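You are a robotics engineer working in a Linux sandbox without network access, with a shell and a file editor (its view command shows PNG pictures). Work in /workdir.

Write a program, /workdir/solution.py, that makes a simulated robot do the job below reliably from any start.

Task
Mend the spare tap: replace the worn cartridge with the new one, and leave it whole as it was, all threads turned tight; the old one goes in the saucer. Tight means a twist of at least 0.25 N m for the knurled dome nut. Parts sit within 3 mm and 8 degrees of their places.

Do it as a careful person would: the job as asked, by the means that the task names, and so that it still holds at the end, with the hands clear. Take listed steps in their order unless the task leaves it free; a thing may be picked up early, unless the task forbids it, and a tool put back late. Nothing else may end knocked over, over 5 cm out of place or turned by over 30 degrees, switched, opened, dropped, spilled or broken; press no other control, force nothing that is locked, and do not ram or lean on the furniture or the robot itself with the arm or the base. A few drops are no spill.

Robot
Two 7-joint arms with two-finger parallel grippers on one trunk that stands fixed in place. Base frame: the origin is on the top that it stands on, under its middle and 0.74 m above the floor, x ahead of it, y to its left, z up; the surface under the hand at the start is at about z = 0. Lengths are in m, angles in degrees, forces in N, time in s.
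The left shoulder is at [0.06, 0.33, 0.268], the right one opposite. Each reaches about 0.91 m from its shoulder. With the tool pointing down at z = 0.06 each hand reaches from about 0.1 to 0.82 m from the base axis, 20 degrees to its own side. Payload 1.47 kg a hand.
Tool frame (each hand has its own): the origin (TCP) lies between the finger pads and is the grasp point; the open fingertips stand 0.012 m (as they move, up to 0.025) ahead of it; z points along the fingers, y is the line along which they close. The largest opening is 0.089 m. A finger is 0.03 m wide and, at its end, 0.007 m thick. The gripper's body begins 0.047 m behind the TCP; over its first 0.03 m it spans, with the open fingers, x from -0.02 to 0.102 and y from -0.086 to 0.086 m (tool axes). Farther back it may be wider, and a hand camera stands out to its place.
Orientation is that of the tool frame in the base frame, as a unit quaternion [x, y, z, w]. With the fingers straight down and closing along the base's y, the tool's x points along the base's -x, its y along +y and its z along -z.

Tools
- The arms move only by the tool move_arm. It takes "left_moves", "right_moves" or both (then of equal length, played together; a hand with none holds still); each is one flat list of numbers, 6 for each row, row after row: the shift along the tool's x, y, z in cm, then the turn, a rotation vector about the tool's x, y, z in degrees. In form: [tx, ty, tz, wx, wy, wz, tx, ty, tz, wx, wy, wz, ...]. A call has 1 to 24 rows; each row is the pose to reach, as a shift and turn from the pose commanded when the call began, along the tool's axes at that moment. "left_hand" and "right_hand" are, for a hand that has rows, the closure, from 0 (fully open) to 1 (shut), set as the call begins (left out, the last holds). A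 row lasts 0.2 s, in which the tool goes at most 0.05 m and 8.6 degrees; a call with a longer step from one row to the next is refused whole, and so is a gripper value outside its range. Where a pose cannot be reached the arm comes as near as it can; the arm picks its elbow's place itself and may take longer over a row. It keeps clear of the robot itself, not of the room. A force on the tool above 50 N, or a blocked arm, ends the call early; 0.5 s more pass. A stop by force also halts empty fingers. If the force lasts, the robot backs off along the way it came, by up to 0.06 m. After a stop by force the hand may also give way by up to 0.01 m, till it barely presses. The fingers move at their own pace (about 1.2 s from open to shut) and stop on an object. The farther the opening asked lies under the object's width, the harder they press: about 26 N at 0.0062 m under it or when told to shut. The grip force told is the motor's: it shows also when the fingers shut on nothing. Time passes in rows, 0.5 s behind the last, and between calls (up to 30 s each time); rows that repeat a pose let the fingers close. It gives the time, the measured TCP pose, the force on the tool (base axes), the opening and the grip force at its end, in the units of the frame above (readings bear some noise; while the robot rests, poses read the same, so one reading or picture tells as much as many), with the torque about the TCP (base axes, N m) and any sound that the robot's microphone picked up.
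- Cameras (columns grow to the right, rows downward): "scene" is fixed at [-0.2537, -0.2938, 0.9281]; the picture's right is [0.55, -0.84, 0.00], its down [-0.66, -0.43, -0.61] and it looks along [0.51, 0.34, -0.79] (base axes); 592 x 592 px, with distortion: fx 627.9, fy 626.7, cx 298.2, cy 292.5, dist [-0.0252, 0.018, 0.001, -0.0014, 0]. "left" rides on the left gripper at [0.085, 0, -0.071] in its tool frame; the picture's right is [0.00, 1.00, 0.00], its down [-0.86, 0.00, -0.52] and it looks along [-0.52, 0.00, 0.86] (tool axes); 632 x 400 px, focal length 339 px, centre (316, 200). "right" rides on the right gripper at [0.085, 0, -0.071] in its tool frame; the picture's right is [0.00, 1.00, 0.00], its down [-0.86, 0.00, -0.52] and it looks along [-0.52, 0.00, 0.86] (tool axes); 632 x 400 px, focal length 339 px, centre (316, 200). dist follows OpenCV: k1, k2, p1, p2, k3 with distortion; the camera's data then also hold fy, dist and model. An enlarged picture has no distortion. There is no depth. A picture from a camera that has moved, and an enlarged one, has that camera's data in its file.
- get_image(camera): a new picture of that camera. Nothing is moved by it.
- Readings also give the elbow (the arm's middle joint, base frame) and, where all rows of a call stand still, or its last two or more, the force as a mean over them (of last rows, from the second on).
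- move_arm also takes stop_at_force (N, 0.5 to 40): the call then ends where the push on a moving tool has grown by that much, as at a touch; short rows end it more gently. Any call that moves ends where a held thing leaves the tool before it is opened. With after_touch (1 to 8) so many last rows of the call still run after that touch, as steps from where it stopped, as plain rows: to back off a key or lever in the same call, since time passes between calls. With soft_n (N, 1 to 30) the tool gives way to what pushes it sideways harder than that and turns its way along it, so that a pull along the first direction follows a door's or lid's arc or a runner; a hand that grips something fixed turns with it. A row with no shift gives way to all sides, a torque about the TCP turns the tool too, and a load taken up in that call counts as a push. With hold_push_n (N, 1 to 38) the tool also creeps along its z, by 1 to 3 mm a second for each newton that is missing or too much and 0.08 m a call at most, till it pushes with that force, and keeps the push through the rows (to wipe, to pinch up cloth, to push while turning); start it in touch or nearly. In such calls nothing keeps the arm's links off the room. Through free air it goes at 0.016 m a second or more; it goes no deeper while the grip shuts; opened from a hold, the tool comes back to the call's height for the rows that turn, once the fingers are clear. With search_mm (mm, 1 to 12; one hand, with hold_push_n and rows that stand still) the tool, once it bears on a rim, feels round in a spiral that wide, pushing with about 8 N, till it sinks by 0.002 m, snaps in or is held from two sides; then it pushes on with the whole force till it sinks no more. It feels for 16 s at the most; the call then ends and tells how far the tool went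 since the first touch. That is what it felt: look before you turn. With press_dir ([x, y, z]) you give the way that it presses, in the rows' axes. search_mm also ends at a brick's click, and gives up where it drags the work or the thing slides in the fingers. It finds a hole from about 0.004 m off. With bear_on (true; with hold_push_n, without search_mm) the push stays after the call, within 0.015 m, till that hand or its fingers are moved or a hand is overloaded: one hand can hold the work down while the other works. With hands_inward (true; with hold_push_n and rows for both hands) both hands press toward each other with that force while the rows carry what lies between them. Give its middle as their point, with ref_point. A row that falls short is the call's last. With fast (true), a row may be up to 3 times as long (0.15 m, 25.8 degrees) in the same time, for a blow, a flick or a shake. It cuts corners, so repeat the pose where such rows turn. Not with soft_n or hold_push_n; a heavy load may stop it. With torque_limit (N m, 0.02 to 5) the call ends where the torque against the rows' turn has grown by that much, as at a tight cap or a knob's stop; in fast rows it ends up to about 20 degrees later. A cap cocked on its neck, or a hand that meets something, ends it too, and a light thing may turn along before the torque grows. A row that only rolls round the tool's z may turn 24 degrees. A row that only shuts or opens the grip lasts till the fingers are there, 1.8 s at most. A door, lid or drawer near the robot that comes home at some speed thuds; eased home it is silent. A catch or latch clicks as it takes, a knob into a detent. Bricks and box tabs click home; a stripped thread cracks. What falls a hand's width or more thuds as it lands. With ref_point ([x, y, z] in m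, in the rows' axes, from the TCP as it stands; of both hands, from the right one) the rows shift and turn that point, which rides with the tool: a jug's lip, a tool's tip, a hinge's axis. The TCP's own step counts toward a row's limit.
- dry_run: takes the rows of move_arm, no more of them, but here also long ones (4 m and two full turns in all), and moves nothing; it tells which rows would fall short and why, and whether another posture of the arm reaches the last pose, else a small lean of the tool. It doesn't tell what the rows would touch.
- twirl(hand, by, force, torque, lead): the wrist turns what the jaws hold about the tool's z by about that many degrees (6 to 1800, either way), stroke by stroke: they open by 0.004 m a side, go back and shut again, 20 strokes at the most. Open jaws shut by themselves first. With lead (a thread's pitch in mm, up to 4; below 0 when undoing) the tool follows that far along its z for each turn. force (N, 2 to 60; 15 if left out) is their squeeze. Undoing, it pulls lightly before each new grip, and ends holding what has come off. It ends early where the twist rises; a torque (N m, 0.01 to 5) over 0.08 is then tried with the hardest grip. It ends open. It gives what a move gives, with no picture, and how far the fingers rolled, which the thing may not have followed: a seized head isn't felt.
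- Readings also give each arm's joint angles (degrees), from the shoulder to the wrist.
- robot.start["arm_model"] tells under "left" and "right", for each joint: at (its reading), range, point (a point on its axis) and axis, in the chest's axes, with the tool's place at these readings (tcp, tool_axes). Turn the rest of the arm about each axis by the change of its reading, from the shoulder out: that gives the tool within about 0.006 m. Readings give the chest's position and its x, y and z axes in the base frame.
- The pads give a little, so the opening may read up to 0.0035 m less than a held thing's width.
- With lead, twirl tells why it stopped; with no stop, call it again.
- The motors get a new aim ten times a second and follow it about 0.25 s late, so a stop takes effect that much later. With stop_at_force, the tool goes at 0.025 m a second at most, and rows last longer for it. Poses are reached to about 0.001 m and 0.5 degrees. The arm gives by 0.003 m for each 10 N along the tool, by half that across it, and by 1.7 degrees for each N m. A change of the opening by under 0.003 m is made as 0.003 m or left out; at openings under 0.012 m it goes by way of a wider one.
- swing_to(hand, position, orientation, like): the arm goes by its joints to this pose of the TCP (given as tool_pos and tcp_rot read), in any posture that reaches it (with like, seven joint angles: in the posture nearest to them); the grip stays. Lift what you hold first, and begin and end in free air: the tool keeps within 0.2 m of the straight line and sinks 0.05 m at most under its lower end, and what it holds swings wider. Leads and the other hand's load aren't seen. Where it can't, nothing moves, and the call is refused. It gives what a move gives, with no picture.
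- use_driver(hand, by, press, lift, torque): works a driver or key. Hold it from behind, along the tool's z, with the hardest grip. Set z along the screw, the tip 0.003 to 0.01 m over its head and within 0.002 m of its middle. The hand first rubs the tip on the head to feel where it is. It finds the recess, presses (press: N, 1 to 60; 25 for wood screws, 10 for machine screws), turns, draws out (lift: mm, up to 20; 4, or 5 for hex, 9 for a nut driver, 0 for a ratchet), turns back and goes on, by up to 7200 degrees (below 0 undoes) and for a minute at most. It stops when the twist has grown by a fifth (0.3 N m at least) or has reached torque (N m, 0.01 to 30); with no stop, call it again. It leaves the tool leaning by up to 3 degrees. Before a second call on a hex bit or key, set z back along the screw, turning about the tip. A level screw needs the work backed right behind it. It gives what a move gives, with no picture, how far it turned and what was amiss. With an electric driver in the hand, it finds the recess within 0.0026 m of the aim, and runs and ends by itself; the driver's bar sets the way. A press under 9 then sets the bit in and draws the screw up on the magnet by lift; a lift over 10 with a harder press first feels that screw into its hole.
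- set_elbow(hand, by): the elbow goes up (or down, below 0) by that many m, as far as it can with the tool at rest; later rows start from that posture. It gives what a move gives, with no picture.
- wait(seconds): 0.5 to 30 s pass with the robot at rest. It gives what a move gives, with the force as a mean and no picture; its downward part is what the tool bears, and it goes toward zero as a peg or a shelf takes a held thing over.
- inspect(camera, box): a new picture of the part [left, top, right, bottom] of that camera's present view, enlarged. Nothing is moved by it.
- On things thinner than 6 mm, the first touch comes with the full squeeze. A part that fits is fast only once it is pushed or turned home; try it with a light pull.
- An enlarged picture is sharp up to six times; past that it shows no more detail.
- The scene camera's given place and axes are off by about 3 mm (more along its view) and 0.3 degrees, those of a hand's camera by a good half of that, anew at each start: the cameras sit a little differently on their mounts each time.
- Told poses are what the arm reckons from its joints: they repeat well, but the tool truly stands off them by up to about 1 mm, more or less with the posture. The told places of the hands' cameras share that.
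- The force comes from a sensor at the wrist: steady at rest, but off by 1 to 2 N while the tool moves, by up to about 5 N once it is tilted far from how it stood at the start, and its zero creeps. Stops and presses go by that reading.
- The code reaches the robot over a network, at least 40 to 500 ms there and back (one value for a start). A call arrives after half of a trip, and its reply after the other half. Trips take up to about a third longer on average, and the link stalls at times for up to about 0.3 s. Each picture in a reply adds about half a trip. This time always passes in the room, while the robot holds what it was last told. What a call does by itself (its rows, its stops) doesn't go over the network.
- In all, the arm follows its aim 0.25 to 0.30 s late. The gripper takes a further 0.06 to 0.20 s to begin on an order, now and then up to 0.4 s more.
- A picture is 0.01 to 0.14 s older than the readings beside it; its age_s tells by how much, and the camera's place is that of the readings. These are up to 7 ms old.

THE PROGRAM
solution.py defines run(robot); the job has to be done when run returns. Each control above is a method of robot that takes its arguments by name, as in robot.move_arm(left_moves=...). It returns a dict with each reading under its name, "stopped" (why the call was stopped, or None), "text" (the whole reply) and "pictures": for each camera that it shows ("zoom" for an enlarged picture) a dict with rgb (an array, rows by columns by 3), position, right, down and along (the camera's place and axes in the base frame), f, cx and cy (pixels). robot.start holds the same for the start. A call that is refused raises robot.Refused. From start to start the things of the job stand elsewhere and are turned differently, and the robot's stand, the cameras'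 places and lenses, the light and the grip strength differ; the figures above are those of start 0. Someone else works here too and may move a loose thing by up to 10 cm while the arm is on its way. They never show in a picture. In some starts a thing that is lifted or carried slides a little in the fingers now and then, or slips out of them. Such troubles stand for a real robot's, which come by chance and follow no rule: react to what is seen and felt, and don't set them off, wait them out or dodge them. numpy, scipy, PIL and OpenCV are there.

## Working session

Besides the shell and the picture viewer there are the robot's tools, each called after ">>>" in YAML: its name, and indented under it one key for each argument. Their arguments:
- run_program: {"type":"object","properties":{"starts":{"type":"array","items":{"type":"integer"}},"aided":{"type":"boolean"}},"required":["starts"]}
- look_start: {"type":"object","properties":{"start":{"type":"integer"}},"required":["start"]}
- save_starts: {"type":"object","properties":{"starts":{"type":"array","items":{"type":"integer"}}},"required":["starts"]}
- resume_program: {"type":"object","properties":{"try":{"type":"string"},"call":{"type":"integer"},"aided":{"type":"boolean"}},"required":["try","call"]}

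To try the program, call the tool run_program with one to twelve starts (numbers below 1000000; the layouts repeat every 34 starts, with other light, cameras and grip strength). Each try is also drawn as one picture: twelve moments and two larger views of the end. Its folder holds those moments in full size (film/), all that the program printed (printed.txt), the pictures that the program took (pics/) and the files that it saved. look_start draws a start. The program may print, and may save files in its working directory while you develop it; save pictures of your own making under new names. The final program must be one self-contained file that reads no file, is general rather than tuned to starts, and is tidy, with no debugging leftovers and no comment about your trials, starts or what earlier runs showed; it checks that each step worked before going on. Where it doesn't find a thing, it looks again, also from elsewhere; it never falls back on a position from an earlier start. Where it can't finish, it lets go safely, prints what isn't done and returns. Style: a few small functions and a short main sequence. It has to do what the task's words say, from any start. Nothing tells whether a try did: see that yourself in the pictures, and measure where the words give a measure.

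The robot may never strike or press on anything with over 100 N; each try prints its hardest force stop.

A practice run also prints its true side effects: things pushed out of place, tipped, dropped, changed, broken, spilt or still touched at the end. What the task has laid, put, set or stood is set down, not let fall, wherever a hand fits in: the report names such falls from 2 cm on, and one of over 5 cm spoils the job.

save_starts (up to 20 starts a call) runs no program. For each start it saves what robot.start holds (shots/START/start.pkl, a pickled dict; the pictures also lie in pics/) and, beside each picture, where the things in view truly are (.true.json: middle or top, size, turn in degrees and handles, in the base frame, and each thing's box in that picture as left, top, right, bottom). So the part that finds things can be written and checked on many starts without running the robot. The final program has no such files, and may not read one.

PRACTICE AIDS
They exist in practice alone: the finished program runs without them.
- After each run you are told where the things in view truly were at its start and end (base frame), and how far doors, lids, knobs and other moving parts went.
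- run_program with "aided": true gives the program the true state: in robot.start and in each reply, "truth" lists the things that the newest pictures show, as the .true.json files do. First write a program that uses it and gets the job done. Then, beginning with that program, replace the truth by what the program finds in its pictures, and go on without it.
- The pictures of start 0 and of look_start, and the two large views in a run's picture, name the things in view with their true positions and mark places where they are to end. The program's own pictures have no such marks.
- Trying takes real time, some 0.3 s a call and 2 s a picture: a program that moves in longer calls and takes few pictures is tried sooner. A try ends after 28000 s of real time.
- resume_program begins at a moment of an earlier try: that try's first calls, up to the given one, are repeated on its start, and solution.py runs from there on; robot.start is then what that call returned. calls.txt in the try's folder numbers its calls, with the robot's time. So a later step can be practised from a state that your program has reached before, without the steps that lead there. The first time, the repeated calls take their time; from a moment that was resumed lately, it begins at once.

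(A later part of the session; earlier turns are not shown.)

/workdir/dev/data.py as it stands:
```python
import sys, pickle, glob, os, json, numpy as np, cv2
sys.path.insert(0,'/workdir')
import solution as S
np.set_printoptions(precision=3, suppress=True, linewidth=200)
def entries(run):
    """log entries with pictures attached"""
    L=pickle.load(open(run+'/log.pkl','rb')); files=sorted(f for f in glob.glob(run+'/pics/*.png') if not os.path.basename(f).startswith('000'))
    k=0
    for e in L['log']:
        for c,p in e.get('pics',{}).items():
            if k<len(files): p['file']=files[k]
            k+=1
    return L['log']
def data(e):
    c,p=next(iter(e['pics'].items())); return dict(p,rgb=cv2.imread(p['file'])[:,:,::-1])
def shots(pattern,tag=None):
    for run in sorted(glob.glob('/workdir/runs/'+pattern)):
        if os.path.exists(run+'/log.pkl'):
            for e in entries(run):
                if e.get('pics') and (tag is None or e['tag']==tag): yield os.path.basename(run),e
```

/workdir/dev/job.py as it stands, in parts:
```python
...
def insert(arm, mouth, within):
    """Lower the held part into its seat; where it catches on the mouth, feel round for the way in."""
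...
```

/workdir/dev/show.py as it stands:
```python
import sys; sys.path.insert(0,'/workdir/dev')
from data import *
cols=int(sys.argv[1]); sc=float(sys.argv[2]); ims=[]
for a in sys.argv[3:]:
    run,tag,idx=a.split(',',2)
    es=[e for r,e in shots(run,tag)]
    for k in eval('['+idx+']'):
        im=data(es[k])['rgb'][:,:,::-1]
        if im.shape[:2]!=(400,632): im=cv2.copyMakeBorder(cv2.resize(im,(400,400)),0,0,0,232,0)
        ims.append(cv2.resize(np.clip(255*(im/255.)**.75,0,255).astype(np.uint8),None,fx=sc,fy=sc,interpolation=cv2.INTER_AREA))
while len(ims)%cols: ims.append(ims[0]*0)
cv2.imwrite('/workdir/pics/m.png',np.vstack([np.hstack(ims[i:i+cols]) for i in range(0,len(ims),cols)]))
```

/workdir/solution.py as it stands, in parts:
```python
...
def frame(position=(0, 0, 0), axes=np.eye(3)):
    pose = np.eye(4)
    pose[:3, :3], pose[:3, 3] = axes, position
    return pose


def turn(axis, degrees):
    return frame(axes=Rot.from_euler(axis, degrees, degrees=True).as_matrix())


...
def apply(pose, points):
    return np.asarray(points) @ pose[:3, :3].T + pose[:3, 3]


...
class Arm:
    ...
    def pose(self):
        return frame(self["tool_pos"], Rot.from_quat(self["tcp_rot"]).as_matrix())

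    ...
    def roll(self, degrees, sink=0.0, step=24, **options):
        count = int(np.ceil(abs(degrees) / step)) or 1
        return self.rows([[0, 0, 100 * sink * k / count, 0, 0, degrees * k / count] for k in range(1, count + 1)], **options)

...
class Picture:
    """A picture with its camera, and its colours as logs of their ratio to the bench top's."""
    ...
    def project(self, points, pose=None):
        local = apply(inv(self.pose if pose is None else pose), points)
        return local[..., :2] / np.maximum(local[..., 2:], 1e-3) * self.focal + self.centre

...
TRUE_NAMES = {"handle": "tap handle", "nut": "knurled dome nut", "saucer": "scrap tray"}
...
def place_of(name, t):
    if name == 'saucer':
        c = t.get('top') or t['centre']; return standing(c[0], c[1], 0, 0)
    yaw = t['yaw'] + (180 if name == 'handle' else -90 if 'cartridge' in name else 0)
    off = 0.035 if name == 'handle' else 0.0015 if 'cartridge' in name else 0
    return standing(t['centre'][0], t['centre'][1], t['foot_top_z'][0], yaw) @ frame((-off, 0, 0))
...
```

>>> run_program:
  starts: [204,205,206,207,208,210,211,214,215,216,217,218]
  aided: true

```text
start 204: the program ran to its end; ended at 191 s after 146 calls; force stops 0; side effects: none; picture: runs/019_start204/film.png
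truly, at the start (base frame, m): new cartridge middle [0.238, -0.064, 0.033], turned 96.0 degrees; knurled dome nut middle [0.17, 0.08, 0.128], turned -90.0 degrees; tap handle middle [0.17, 0.115, 0.165], turned -90.0 degrees; scrap tray top [0.19, -0.21, 0.004], turned -90.0 degrees; leaflet middle [0.439, 0.171, 0.133], turned -95.0 degrees; saucer middle [0.19, -0.21, 0.012], turned -90.0 degrees
truly, at the end (base frame, m): new cartridge middle [0.238, -0.064, 0.033], turned 96.0 degrees; knurled dome nut middle [0.17, 0.08, 0.133], turned 19.0 degrees; tap handle middle [0.367, 0.497, 0.017], turned -173.0 degrees; worn cartridge middle [0.169, 0.08, 0.13], turned -90.0 degrees; scrap tray top [0.19, -0.21, 0.004], turned -90.0 degrees; leaflet middle [0.439, 0.171, 0.133], turned -95.0 degrees; saucer middle [0.19, -0.21, 0.012], turned -90.0 degrees
FELL handle ([0.367, 0.497, 0.017], 90, -173.0)
FELL nut ([0.17, 0.08, 0.133], 0, 19.0)
                                                  ^^^^^^^^^^^^^^^^^^^^^^^^^^^^
RuntimeError: on tap

start 205: the program ran to its end; ended at 103 s after 74 calls; force stops 0; side effects: none; picture: runs/019_start205/film.png
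truly, at the start (base frame, m): new cartridge middle [0.048, 0.129, 0.033], turned 2.0 degrees; knurled dome nut middle [0.17, 0.08, 0.128], turned -90.0 degrees; tap handle middle [0.17, 0.115, 0.165], turned -90.0 degrees; scrap tray top [0.166, -0.138, 0.004], turned 97.0 degrees; leaflet middle [0.437, 0.176, 0.133], turned -81.0 degrees
truly, at the end (base frame, m): new cartridge middle [0.048, 0.129, 0.033], turned 2.0 degrees; knurled dome nut middle [0.17, 0.08, 0.128], turned -90.0 degrees; tap handle middle [0.169, 0.114, 0.166], turned -89.0 degrees; scrap tray top [0.166, -0.138, 0.004], turned 97.0 degrees; leaflet middle [0.437, 0.176, 0.133], turned -81.0 degrees; saucer middle [0.166, -0.138, 0.012], turned 97.0 degrees
FELL handle ([0.169, 0.114, 0.166], 0, -89.0)
                                                  ^^^^^^^^^^^^^^^^^^^^^^^^^^^^
RuntimeError: on tap

start 206: the program ran to its end; ended at 234 s after 140 calls; force stops 0; side effects: none; picture: runs/019_start206/film.png
truly, at the start (base frame, m): new cartridge middle [0.075, -0.079, 0.033], turned 18.0 degrees; knurled dome nut middle [0.17, 0.18, 0.128], turned -90.0 degrees; tap handle middle [0.17, 0.215, 0.165], turned -90.0 degrees; leaflet middle [0.421, 0.204, 0.133], turned -85.0 degrees; saucer middle [0.19, -0.11, 0.012], turned -90.0 degrees
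truly, at the end (base frame, m): new cartridge middle [0.075, -0.079, 0.033], turned 18.0 degrees; knurled dome nut middle [0.023, 0.512, 0.015], turned 85.0 degrees; tap handle middle [0.304, 0.539, 0.021], turned 28.0 degrees; worn cartridge middle [0.169, 0.18, 0.13], turned -90.0 degrees; scrap tray top [0.19, -0.11, 0.004], turned -90.0 degrees; leaflet middle [0.421, 0.204, 0.133], turned -85.0 degrees
FELL handle ([0.304, 0.539, 0.021], 0, 28.0)
cked(f"the {self.side} arm finds no clear way")
<run_path>.Blocked: the left arm finds no clear way

start 207: the program ran to its end; ended at 331 s after 237 calls; force stops 0; side effects: tap cartridge worn was dropped, not set down; picture: runs/019_start207/film.png
truly, at the start (base frame, m): new cartridge middle [0.036, -0.101, 0.033], turned -124.0 degrees; knurled dome nut middle [0.17, 0.13, 0.128], turned -90.0 degrees; tap handle middle [0.17, 0.165, 0.165], turned -90.0 degrees; scrap tray top [0.19, -0.021, 0.004], turned -46.0 degrees; leaflet middle [0.455, 0.174, 0.133], turned -90.0 degrees
truly, at the end (base frame, m): new cartridge middle [0.036, -0.102, 0.033], turned -122.0 degrees; knurled dome nut middle [0.259, 0.442, 0.026], turned -29.0 degrees; tap handle middle [0.242, 0.47, 0.021], turned 60.0 degrees; worn cartridge middle [0.312, 0.377, 0.033], turned -1.0 degrees; scrap tray top [0.19, -0.021, 0.004], turned -46.0 degrees; saucer middle [0.19, -0.021, 0.012], turned -46.0 degrees
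FELL handle ([0.244, 0.469, 0.021], 0, 64.0)
FELL nut ([0.259, 0.442, 0.026], 90, -29.0)
FELL worn cartridge ([0.312, 0.377, 0.033], 0, -1.0)
FELL new cartridge ([0.036, -0.102, 0.033], 0, -122.0)

start 208: the program ran to its end; ended at 169 s after 139 calls; force stops 0; side effects: none; picture: runs/019_start208/film.png
truly, at the start (base frame, m): new cartridge middle [0.091, -0.04, 0.033], turned 103.0 degrees; knurled dome nut middle [0.17, 0.08, 0.128], turned -90.0 degrees; tap handle middle [0.17, 0.115, 0.165], turned -90.0 degrees; leaflet middle [0.466, 0.194, 0.133], turned -90.0 degrees
truly, at the end (base frame, m): new cartridge middle [0.091, -0.04, 0.033], turned 103.0 degrees; knurled dome nut middle [0.17, 0.08, 0.133], turned 32.0 degrees; tap handle middle [0.227, 0.272, 0.021], turned -62.0 degrees; worn cartridge middle [0.168, 0.08, 0.13], turned -90.0 degrees; scrap tray top [0.19, -0.21, 0.004], turned -90.0 degrees; leaflet middle [0.466, 0.194, 0.133], turned -90.0 degrees; saucer middle [0.19, -0.21, 0.012], turned -90.0 degrees
FELL handle ([0.227, 0.272, 0.021], 0, -62.0)
FELL nut ([0.17, 0.08, 0.133], 0, 32.0)
                                                  ^^^^^^^^^^^^^^^^^^^^^^^^^^^^
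RuntimeError: on tap

start 210: the program ran to its end; ended at 279 s after 225 calls; force stops 0; side effects: tap cartridge worn was dropped, not set down; picture: runs/019_start210/film.png
truly, at the start (base frame, m): new cartridge middle [0.127, -0.074, 0.033], turned 130.0 degrees; knurled dome nut middle [0.17, 0.08, 0.128], turned -90.0 degrees; tap handle middle [0.17, 0.115, 0.165], turned -90.0 degrees; scrap tray top [0.19, -0.21, 0.004], turned -90.0 degrees; leaflet middle [0.428, 0.035, 0.133], turned -85.0 degrees
truly, at the end (base frame, m): new cartridge middle [0.181, 0.088, 0.148], turned 128.0 degrees; knurled dome nut middle [0.211, 0.203, 0.015], turned -13.0 degrees; tap handle middle [0.294, 0.232, 0.012], turned 43.0 degrees; worn cartridge middle [0.313, 0.399, 0.033], turned -4.0 degrees; scrap tray top [0.19, -0.21, 0.004], turned -90.0 degrees; leaflet middle [0.429, 0.032, 0.133], turned -85.0 degrees; saucer middle [0.19, -0.21, 0.012], turned -90.0 degrees
FELL handle ([0.293, 0.233, 0.012], 171, 41.0)
FELL nut ([0.211, 0.203, 0.015], 0, -13.0)
FELL worn cartridge ([0.313, 0.399, 0.033], 0, -4.0)
FELL new cartridge ([0.181, 0.088, 0.148], 29, 128.0)
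                                                  ^^^^^^^^^^^^^^^^^^^^^^^^^^^^
RuntimeError: on tap

start 211: the program ran to its end; ended at 290 s after 214 calls; force stops 0; side effects: tap cartridge worn was dropped, not set down; picture: runs/019_start211/film.png
truly, at the start (base frame, m): new cartridge middle [0.111, -0.04, 0.033], turned 46.0 degrees; knurled dome nut middle [0.17, 0.08, 0.128], turned -90.0 degrees; tap handle middle [0.17, 0.115, 0.165], turned -90.0 degrees; scrap tray top [0.19, -0.21, 0.004], turned -90.0 degrees; leaflet middle [0.481, 0.131, 0.133], turned -96.0 degrees
truly, at the end (base frame, m): new cartridge middle [0.109, -0.045, 0.033], turned 45.0 degrees; knurled dome nut middle [0.344, 0.418, 0.015], turned 120.0 degrees; tap handle middle [0.229, 0.315, 0.012], turned 71.0 degrees; worn cartridge middle [0.147, 0.354, 0.017], turned -131.0 degrees; scrap tray top [0.19, -0.21, 0.004], turned -90.0 degrees; saucer middle [0.19, -0.21, 0.012], turned -90.0 degrees; leaflet middle [0.481, 0.131, 0.133], turned -96.0 degrees
FELL handle ([0.229, 0.315, 0.012], 171, 71.0)
FELL nut ([0.344, 0.418, 0.015], 0, 120.0)
FELL worn cartridge ([0.147, 0.354, 0.017], 90, -131.0)
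FELL new cartridge ([0.109, -0.045, 0.033], 0, 45.0)

start 214: the program ran to its end; ended at 335 s after 219 calls; force stops 0; side effects: none; picture: runs/019_start214/film.png
truly, at the start (base frame, m): new cartridge middle [0.043, -0.111, 0.033], turned -139.0 degrees; knurled dome nut middle [0.17, 0.08, 0.128], turned -90.0 degrees; tap handle middle [0.17, 0.115, 0.165], turned -90.0 degrees; leaflet middle [0.404, 0.155, 0.133], turned -81.0 degrees
truly, at the end (base frame, m): new cartridge middle [0.081, -0.063, 0.019], turned 91.0 degrees; knurled dome nut middle [0.316, 0.505, 0.015], turned 34.0 degrees; tap handle middle [0.304, 0.13, 0.025], turned -71.0 degrees; worn cartridge middle [0.07, 0.62, 0.033], turned -146.0 degrees; scrap tray top [0.172, -0.104, 0.004], turned -21.0 degrees; saucer middle [0.172, -0.104, 0.012], turned -21.0 degrees; leaflet middle [0.411, 0.156, 0.133], turned -80.0 degrees
FELL handle ([0.304, 0.13, 0.025], 139, -71.0)
FELL nut ([0.316, 0.505, 0.015], 0, 34.0)
FELL worn cartridge ([0.07, 0.62, 0.033], 0, -146.0)
FELL new cartridge ([0.081, -0.063, 0.019], 90, 91.0)

start 215: the program ran to its end; ended at 278 s after 219 calls; force stops 0; side effects: none; picture: runs/019_start215/film.png
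truly, at the start (base frame, m): new cartridge middle [0.109, -0.061, 0.033], turned 48.0 degrees; knurled dome nut middle [0.17, 0.08, 0.128], turned -90.0 degrees; tap handle middle [0.17, 0.115, 0.165], turned -90.0 degrees; scrap tray top [0.19, -0.21, 0.004], turned -90.0 degrees; leaflet middle [0.43, -0.032, 0.133], turned -94.0 degrees; saucer middle [0.19, -0.21, 0.012], turned -90.0 degrees; tape measure middle [0.52, -0.39, 0.033], turned -70.0 degrees
truly, at the end (base frame, m): new cartridge middle [0.108, -0.062, 0.033], turned 48.0 degrees; knurled dome nut middle [0.288, 0.198, 0.015], turned 73.0 degrees; tap handle middle [0.304, 0.333, 0.021], turned 9.0 degrees; worn cartridge middle [0.308, 0.381, 0.018], turned -83.0 degrees; scrap tray top [0.19, -0.21, 0.004], turned -90.0 degrees; saucer middle [0.19, -0.21, 0.012], turned -90.0 degrees; leaflet middle [0.43, -0.032, 0.133], turned -94.0 degrees
FELL handle ([0.304, 0.333, 0.021], 0, 9.0)
FELL nut ([0.288, 0.198, 0.015], 0, 73.0)
FELL worn cartridge ([0.308, 0.381, 0.018], 90, -83.0)
FELL new cartridge ([0.108, -0.062, 0.033], 0, 48.0)

start 216: the program ran to its end; ended at 265 s after 207 calls; force stops 0; side effects: tap dome was dropped, not set down; tap cartridge was dropped, not set down; tap handle was dropped, not set down; picture: runs/019_start216/film.png
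truly, at the start (base frame, m): new cartridge middle [0.263, -0.022, 0.033], turned 152.0 degrees; knurled dome nut middle [0.17, 0.08, 0.128], turned -90.0 degrees; tap handle middle [0.17, 0.115, 0.165], turned -90.0 degrees; leaflet middle [0.479, 0.085, 0.133], turned -97.0 degrees
truly, at the end (base frame, m): new cartridge middle [0.326, -0.023, 0.019], turned -74.0 degrees; knurled dome nut middle [0.235, 0.247, 0.015], turned 34.0 degrees; tap handle middle [0.085, 0.084, 0.021], turned -104.0 degrees; worn cartridge middle [0.275, 0.424, 0.033], turned 90.0 degrees; scrap tray top [0.19, -0.21, 0.004], turned -90.0 degrees; leaflet middle [0.479, 0.085, 0.133], turned -97.0 degrees
FELL handle ([0.085, 0.084, 0.021], 0, -104.0)
FELL nut ([0.235, 0.247, 0.015], 0, 34.0)
FELL worn cartridge ([0.275, 0.424, 0.033], 0, 90.0)
FELL new cartridge ([0.326, -0.023, 0.019], 90, -74.0)

start 217: the program ran to its end; ended at 310 s after 208 calls; force stops 0; side effects: tap cartridge on the floor; tap cartridge worn was dropped, not set down; tap dome was dropped, not set down; tap cartridge was dropped, not set down; tap handle was dropped, not set down; picture: runs/019_start217/film.png
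truly, at the start (base frame, m): new cartridge middle [0.075, 0.207, 0.033], turned 177.0 degrees; knurled dome nut middle [0.17, 0.08, 0.128], turned -90.0 degrees; tap handle middle [0.17, 0.115, 0.165], turned -90.0 degrees; scrap tray top [0.19, -0.21, 0.004], turned -90.0 degrees; leaflet middle [0.45, 0.003, 0.133], turned -86.0 degrees
truly, at the end (base frame, m): new cartridge middle [-0.444, 0.545, -0.723], turned 112.0 degrees; knurled dome nut middle [0.234, 0.227, 0.015], turned 33.0 degrees; tap handle middle [0.33, 0.357, 0.021], turned 146.0 degrees; worn cartridge middle [0.321, 0.184, 0.019], turned 17.0 degrees; scrap tray top [0.19, -0.21, 0.004], turned -90.0 degrees
FELL handle ([0.33, 0.357, 0.021], 0, 146.0)
FELL nut ([0.234, 0.227, 0.015], 0, 33.0)
FELL worn cartridge ([0.321, 0.184, 0.019], 90, 17.0)
FELL new cartridge ([-0.444, 0.545, -0.723], 90, 112.0)

start 218: the program ran to its end; ended at 94 s after 75 calls; force stops 0; side effects: none; picture: runs/019_start218/film.png
truly, at the start (base frame, m): new cartridge middle [0.195, -0.036, 0.033], turned -95.0 degrees; knurled dome nut middle [0.17, 0.13, 0.128], turned -90.0 degrees; tap handle middle [0.17, 0.165, 0.165], turned -90.0 degrees; scrap tray top [0.083, -0.15, 0.004], turned -166.0 degrees; leaflet middle [0.478, 0.199, 0.133], turned -95.0 degrees
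truly, at the end (base frame, m): new cartridge middle [0.195, -0.036, 0.033], turned -95.0 degrees; knurled dome nut middle [0.17, 0.13, 0.128], turned -90.0 degrees; tap handle middle [0.171, 0.171, 0.145], turned -91.0 degrees; worn cartridge middle [0.169, 0.13, 0.129], turned -90.0 degrees; scrap tray top [0.083, -0.15, 0.004], turned -166.0 degrees; leaflet middle [0.478, 0.199, 0.133], turned -95.0 degrees; saucer middle [0.083, -0.15, 0.012], turned -166.0 degrees
FELL handle ([0.171, 0.171, 0.145], 52, -91.0)
                                                  ^^^^^^^^^^^^^^^^^^^^^^^^^^^^
RuntimeError: on tap
```

```bash
cd /workdir && python3 dev/show.py 4 0.55 "019_start204,close handle,1,3" "019_start210,close handle,1,5" "019_start214,close handle,1,3" "019_start218,close handle,1,5" "019_start207,close nut,1,3" "019_start210,close nut,1" "019_start204,close nut,1"  "019_start211,close worn cartridge,1" "019_start215,close worn cartridge,3" "019_start207,close worn cartridge,3" "019_start217,close worn cartridge,1" "019_start210,close new cartridge,1,3" "019_start214,close new cartridge,1" "019_start216,close new cartridge,1"
```

```text
Traceback (most recent call last):
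  File "/workdir/dev/show.py", line 8, in <module>
    im=data(es[k])['rgb'][:,:,::-1]
            ~~^^^
IndexError: list index out of range
```

View /workdir/pics/m.png

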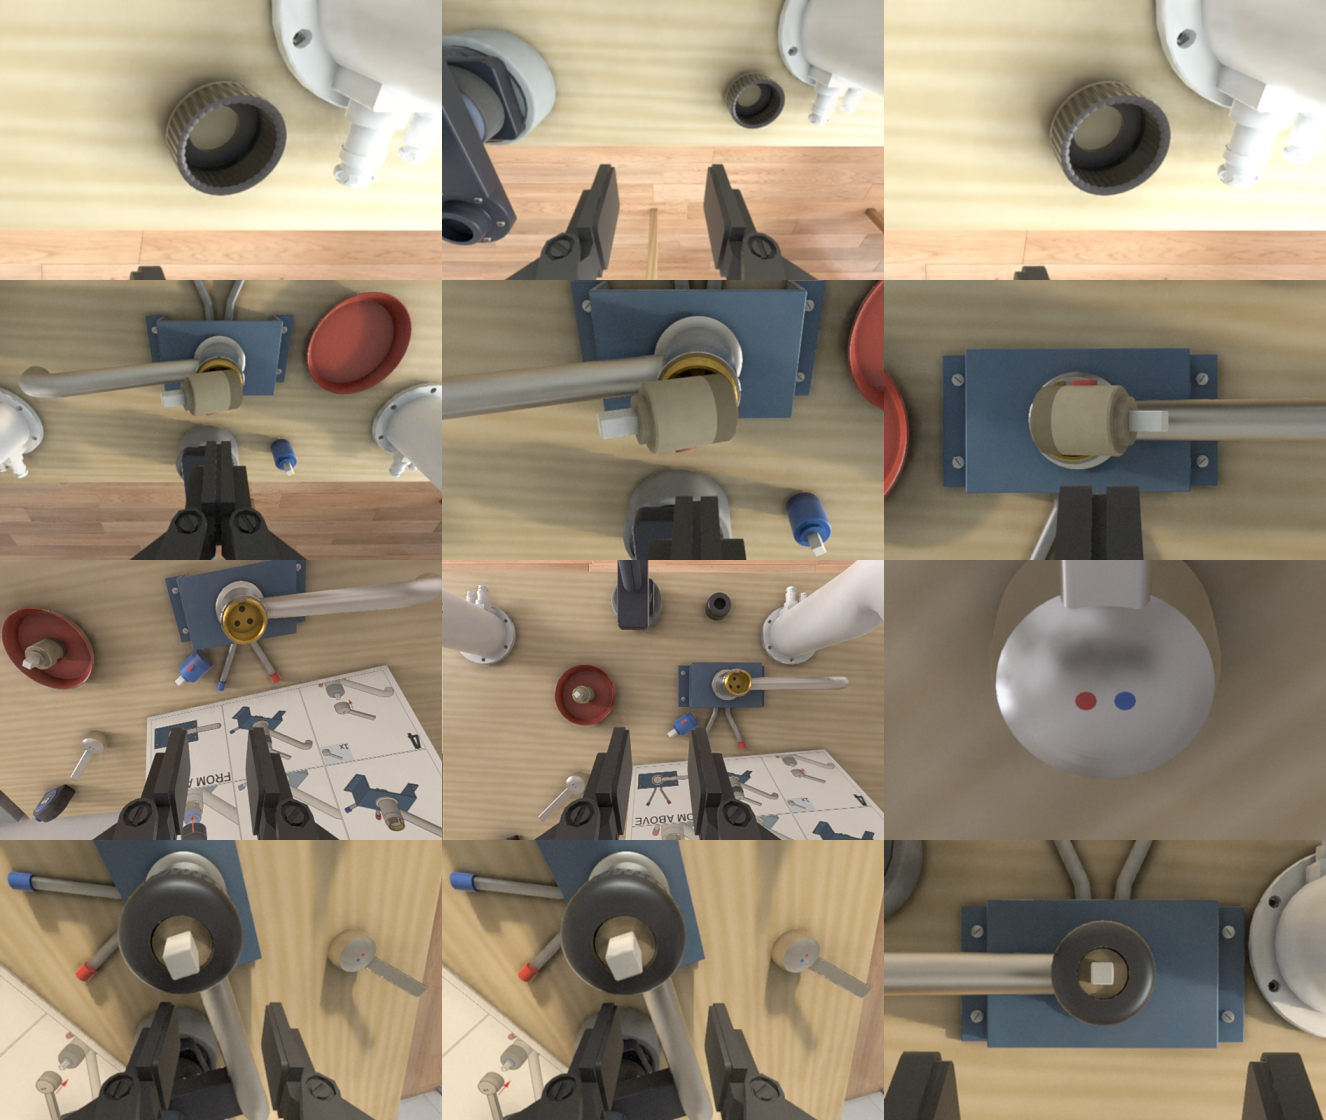

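```bash
cd /workdir && python3 - <<'E'
import sys; sys.path.insert(0,'dev')
from data import *
import collections
c=collections.Counter((r,e['tag']) for r,e in shots('019*') if e['tag'].startswith('close'))
print({k[0][-3:]+k[1][5:9]:v for k,v in c.items()})
E
python3 dev/show.py 4 0.55 "019_start204,close handle,1,3" "019_start210,close handle,1,5" "019_start211,close handle,1,3" "019_start218,close handle,1,5" "019_start207,close nut,1,3" "019_start210,close nut,1" "019_start204,close nut,1"  "019_start211,close worn cartridge,1" "019_start215,close worn cartridge,3" "019_start207,close worn cartridge,3" "019_start217,close worn cartridge,1" "019_start210,close new cartridge,1,3" "019_start214,close new cartridge,1" "019_start216,close new cartridge,1"
```

```text
{'204 han': 6, '204 nut': 6, '205 han': 6, '206 han': 6, '207 han': 6, '207 nut': 6, '207 wor': 6, '207 new': 6, '208 han': 6, '208 nut': 6, '210 nut': 6, '210 wor': 6, '210 new': 6, '211 nut': 6, '211 new': 6, '214 nut': 6, '214 wor': 6, '214 new': 6, '215 han': 6, '215 nut': 6, '215 wor': 6, '215 new': 6, '216 han': 6, '216 nut': 6, '216 wor': 6, '217 han': 6, '217 nut': 6, '218 han': 6}Traceback (most recent call last):
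  File "/workdir/dev/show.py", line 8, in <module>
    im=data(es[k])['rgb'][:,:,::-1]
            ~~^^^
IndexError: list index out of range
```

```bash
cd /workdir && python3 - <<'E'
import sys; sys.path.insert(0,'dev')
from data import *
for r,e in shots('019_start210','ref'):
    print([t for t in e['truth'] if t['name']=='leaflet'])
E
python3 dev/show.py 3 0.7 "019_start210,after handle,0,1,2" "019_start214,after handle,0,1,2" "019_start211,after worn cartridge,0,1,2"; cp pics/m.png pics/m1.png
python3 dev/show.py 4 0.55 "019_start204,close handle,1,3,5" "019_start218,close handle,1,5" "019_start207,close nut,1,3" "019_start210,close nut,1" "019_start204,close nut,1"  "019_start215,close worn cartridge,1,3" "019_start207,close worn cartridge,3" "019_start210,close new cartridge,1,3" "019_start214,close new cartridge,1" "019_start216,close handle,1"
```

```text
[{'name': 'leaflet', 'centre': [0.428, 0.035, 0.133], 'size': [0.42, 0.193, 0.265], 'yaw': -85.0, 'tilt': 0, 'foot_top_z': [0.0, 0.265]}]
[{'name': 'leaflet', 'centre': [0.428, 0.035, 0.133], 'size': [0.42, 0.193, 0.265], 'yaw': -85.0, 'tilt': 0, 'foot_top_z': [0.0, 0.265]}]
[{'name': 'leaflet', 'centre': [0.428, 0.035, 0.133], 'size': [0.42, 0.193, 0.265], 'yaw': -85.0, 'tilt': 0, 'foot_top_z': [0.0, 0.265]}]
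[{'name': 'leaflet', 'centre': [0.428, 0.035, 0.133], 'size': [0.42, 0.193, 0.265], 'yaw': -85.0, 'tilt': 0, 'foot_top_z': [0.0, 0.265]}]
```

View /workdir/pics/m1.png

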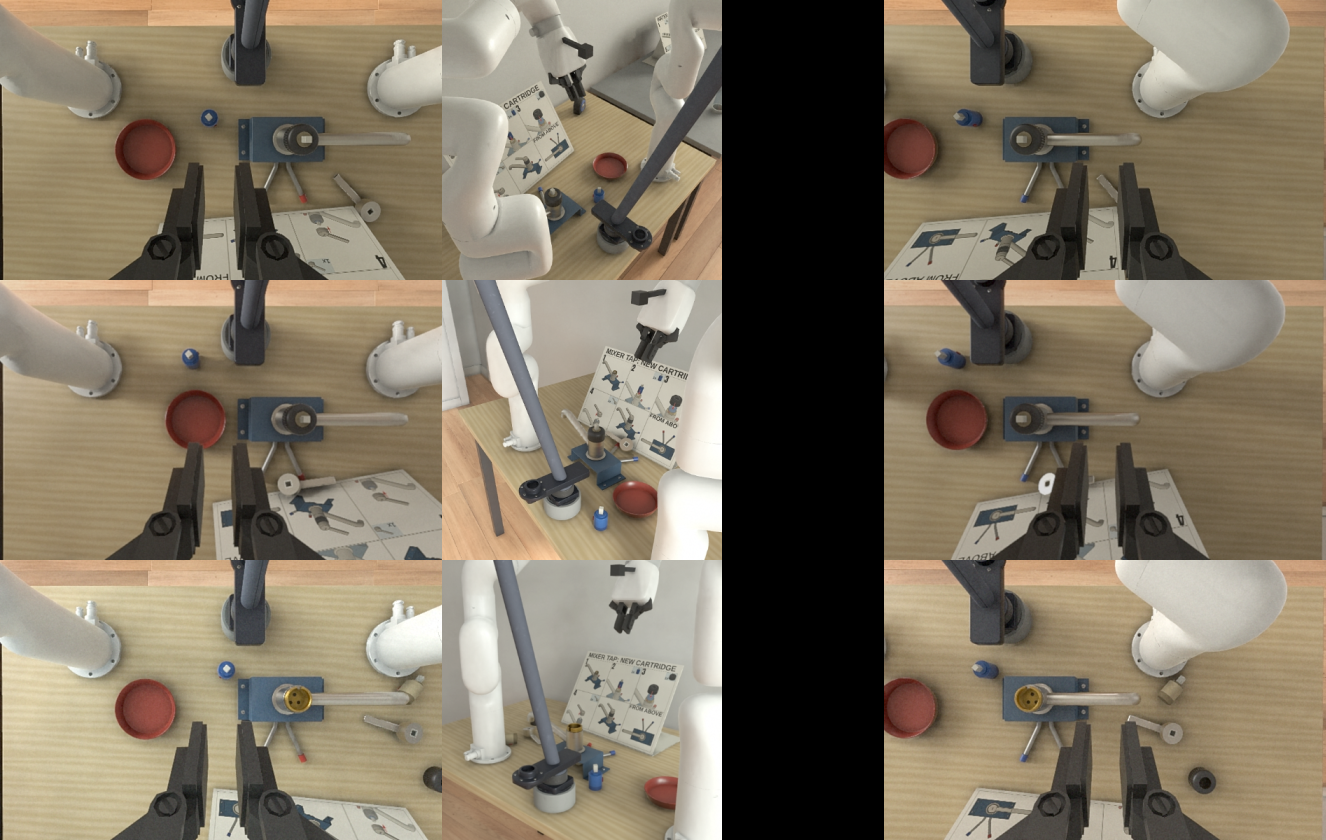

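View /workdir/pics/m.png

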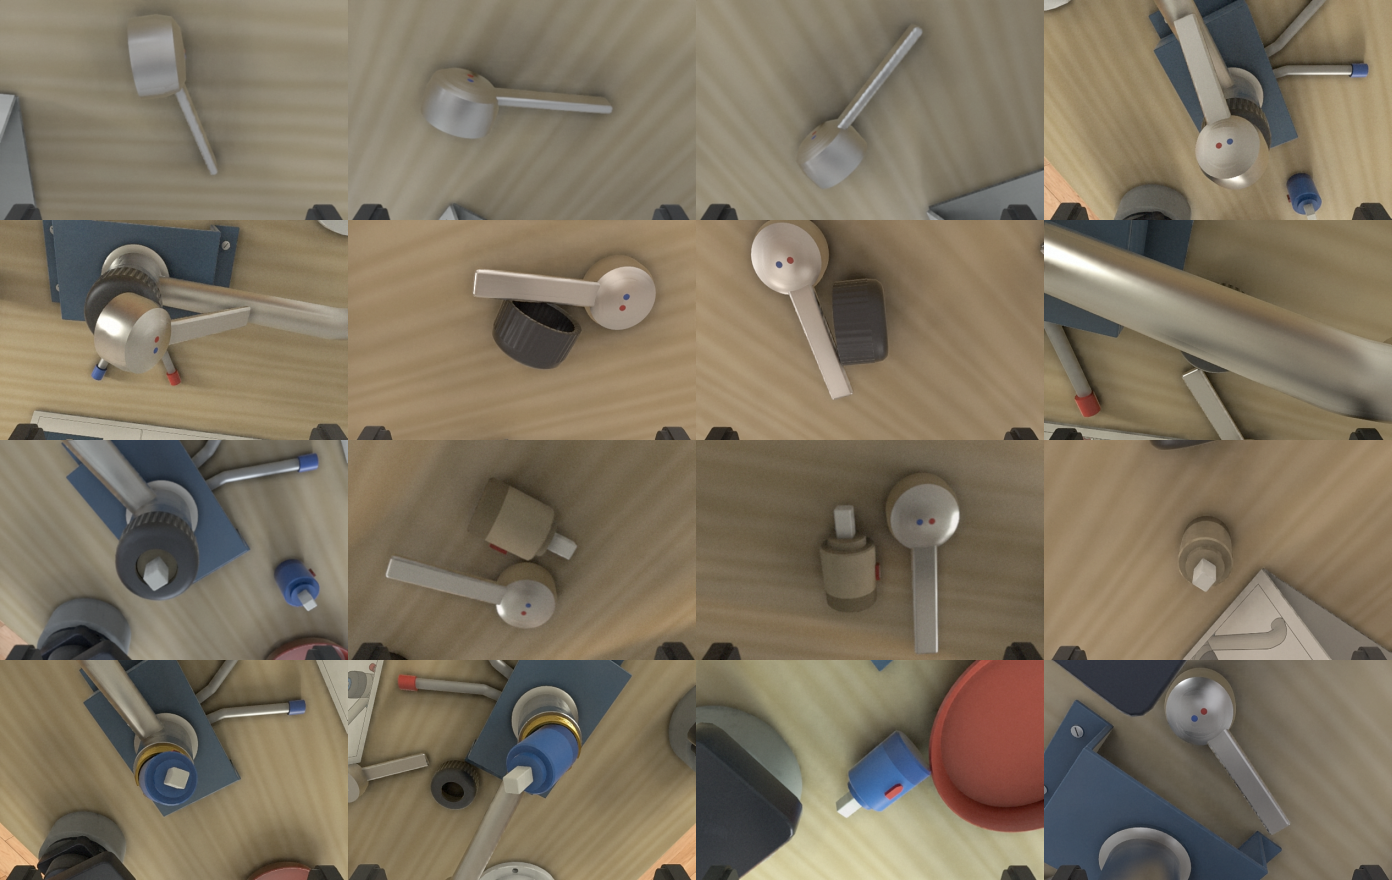

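```bash
cd /workdir && cat > dev/edge.py <<'E'
import sys; sys.path.insert(0,'/workdir/dev')
from data import *
from solution import *
def mesh(profile, sides=24, pose=np.eye(4)):
    """Short pieces of the edges of a turned shape: for each its middle, its run and the normals of the faces beside it."""
    angles = (np.arange(sides) + 0.5) * 2 * np.pi / sides
    v = apply(pose, [[(r * np.cos(a), r * np.sin(a), z) for a in angles] for r, z in profile])
    w = np.roll(v, -1, 1)
    n = np.cross(w[1:] - v[:-1], v[1:] - w[:-1])
    n /= norm(n, axis=2, keepdims=True)
    edges = np.vstack([np.stack([v, w, np.vstack([n[:1], n]), np.vstack([n, n[-1:]])], 2),
                       np.stack([v[:-1], v[1:], n, np.roll(n, 1, 1)], 2)]).reshape(-1, 4, 3)
    return np.array([(a + (b - a) * (k + 0.5) / count, (b - a) / count, one, other) for a, b, one, other in edges
                     for count in [int(np.ceil(norm(b - a) / 0.007))] for k in range(count)])
def lever(x=.018,z=.0235,slope=11,t=.0065,w=.014,l=.074):
    return mesh([(0.707, 0), (0.707, l), (0, l)], 4, frame((x, 0, z)) @ turn("y", 90 - slope) @ np.diag([t, w, 1, 1]))
EDGES = {
 'cartridge': np.vstack([mesh([(0, 0), (0.0175, 0), (0.0175, 0.04), (0, 0.04)]), mesh([(0.012, 0.04), (0.012, 0.046), (0, 0.046)], 16),
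                         mesh([(0.0058, 0.047), (0.0058, 0.065), (0, 0.065)], 10)]),
 'nut': mesh([(0.022, 0), (0.0255, 0), (0.0255, 0.022), (0.024, 0.0265), (0.02, 0.029), (0.0115, 0.029)]),
 'handle': np.vstack([mesh([(0.0055, 0), (0.021, 0), (0.021, 0.025), (0, 0.027)]), lever()]),
}
def visible(edges, pose, eye):
    ray = apply(inv(pose), eye) - edges[:, 0]
    one, other = (np.sum(ray * edges[:, k], 1) > 0 for k in (2, 3))
    bend = np.sum(edges[:, 2] * edges[:, 3], 1)
    return edges[(one != other) | one & ((bend < 0.7) | (bend > 0.9999))]
def draw(im, view, edges, pose, colour=(0,255,0)):
    e = visible(edges, pose, view.pose[:3, 3])
    for a, b in zip(view.project(apply(pose, e[:, 0] - 0.3 * e[:, 1])), view.project(apply(pose, e[:, 0] + 0.3 * e[:, 1]))):
        cv2.line(im, tuple((a * 16).astype(int).tolist()), tuple((b * 16).astype(int).tolist()), colour, 1, cv2.LINE_AA, 4)
def bright(e): return np.ascontiguousarray(np.clip(255*(data(e)['rgb'][:,:,::-1]/255.)**.7,0,255).astype(np.uint8))
def model(name): return EDGES['cartridge' if 'cartridge' in name else name]
def tile(ims, cols, sc=1.0):
    ims=[cv2.resize(im if im.shape[:2]==(400,632) else cv2.copyMakeBorder(cv2.resize(im,(400,400)),0,0,0,232,0),None,fx=sc,fy=sc,interpolation=cv2.INTER_AREA) for im in ims]
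    while len(ims)%cols: ims.append(ims[0]*0)
    cv2.imwrite('/workdir/pics/m.png',np.vstack([np.hstack(ims[i:i+cols]) for i in range(0,len(ims),cols)]))
if __name__=='__main__':
    ims=[]
    for run,name in (('018_start173','nut'),('018_start175','nut'),('018_start173','new cartridge'),('018_start175','handle')):
        e=[e for r,e in shots(run,'take_hold:'+name) if e['control']=='inspect'][-1]
        v=Picture(data(e),e['mounts'][e['kw']['camera']],wood=np.array([150,130,100]))
        t=[t for t in e['truth'] if t['name']==TRUE_NAMES.get(name,name)][0]
        im=bright(e); draw(im,v,model(name),place_of(name,t)); ims.append(im)
    for run,name in (('019_start215','handle'),('019_start207','handle')):
        e=[e for r,e in shots(run,'close '+name) if e['control']=='inspect'][0]
        v=Picture(data(e),e['mounts'][e['kw']['camera']],wood=np.array([150,130,100]))
        t=[t for t in e['truth'] if t['name']==TRUE_NAMES.get(name,name)][0]
        im=bright(e); draw(im,v,model(name),place_of(name,t)); ims.append(im)
    tile(ims,2)
E
python3 dev/edge.py
```

```text
(no output)
```

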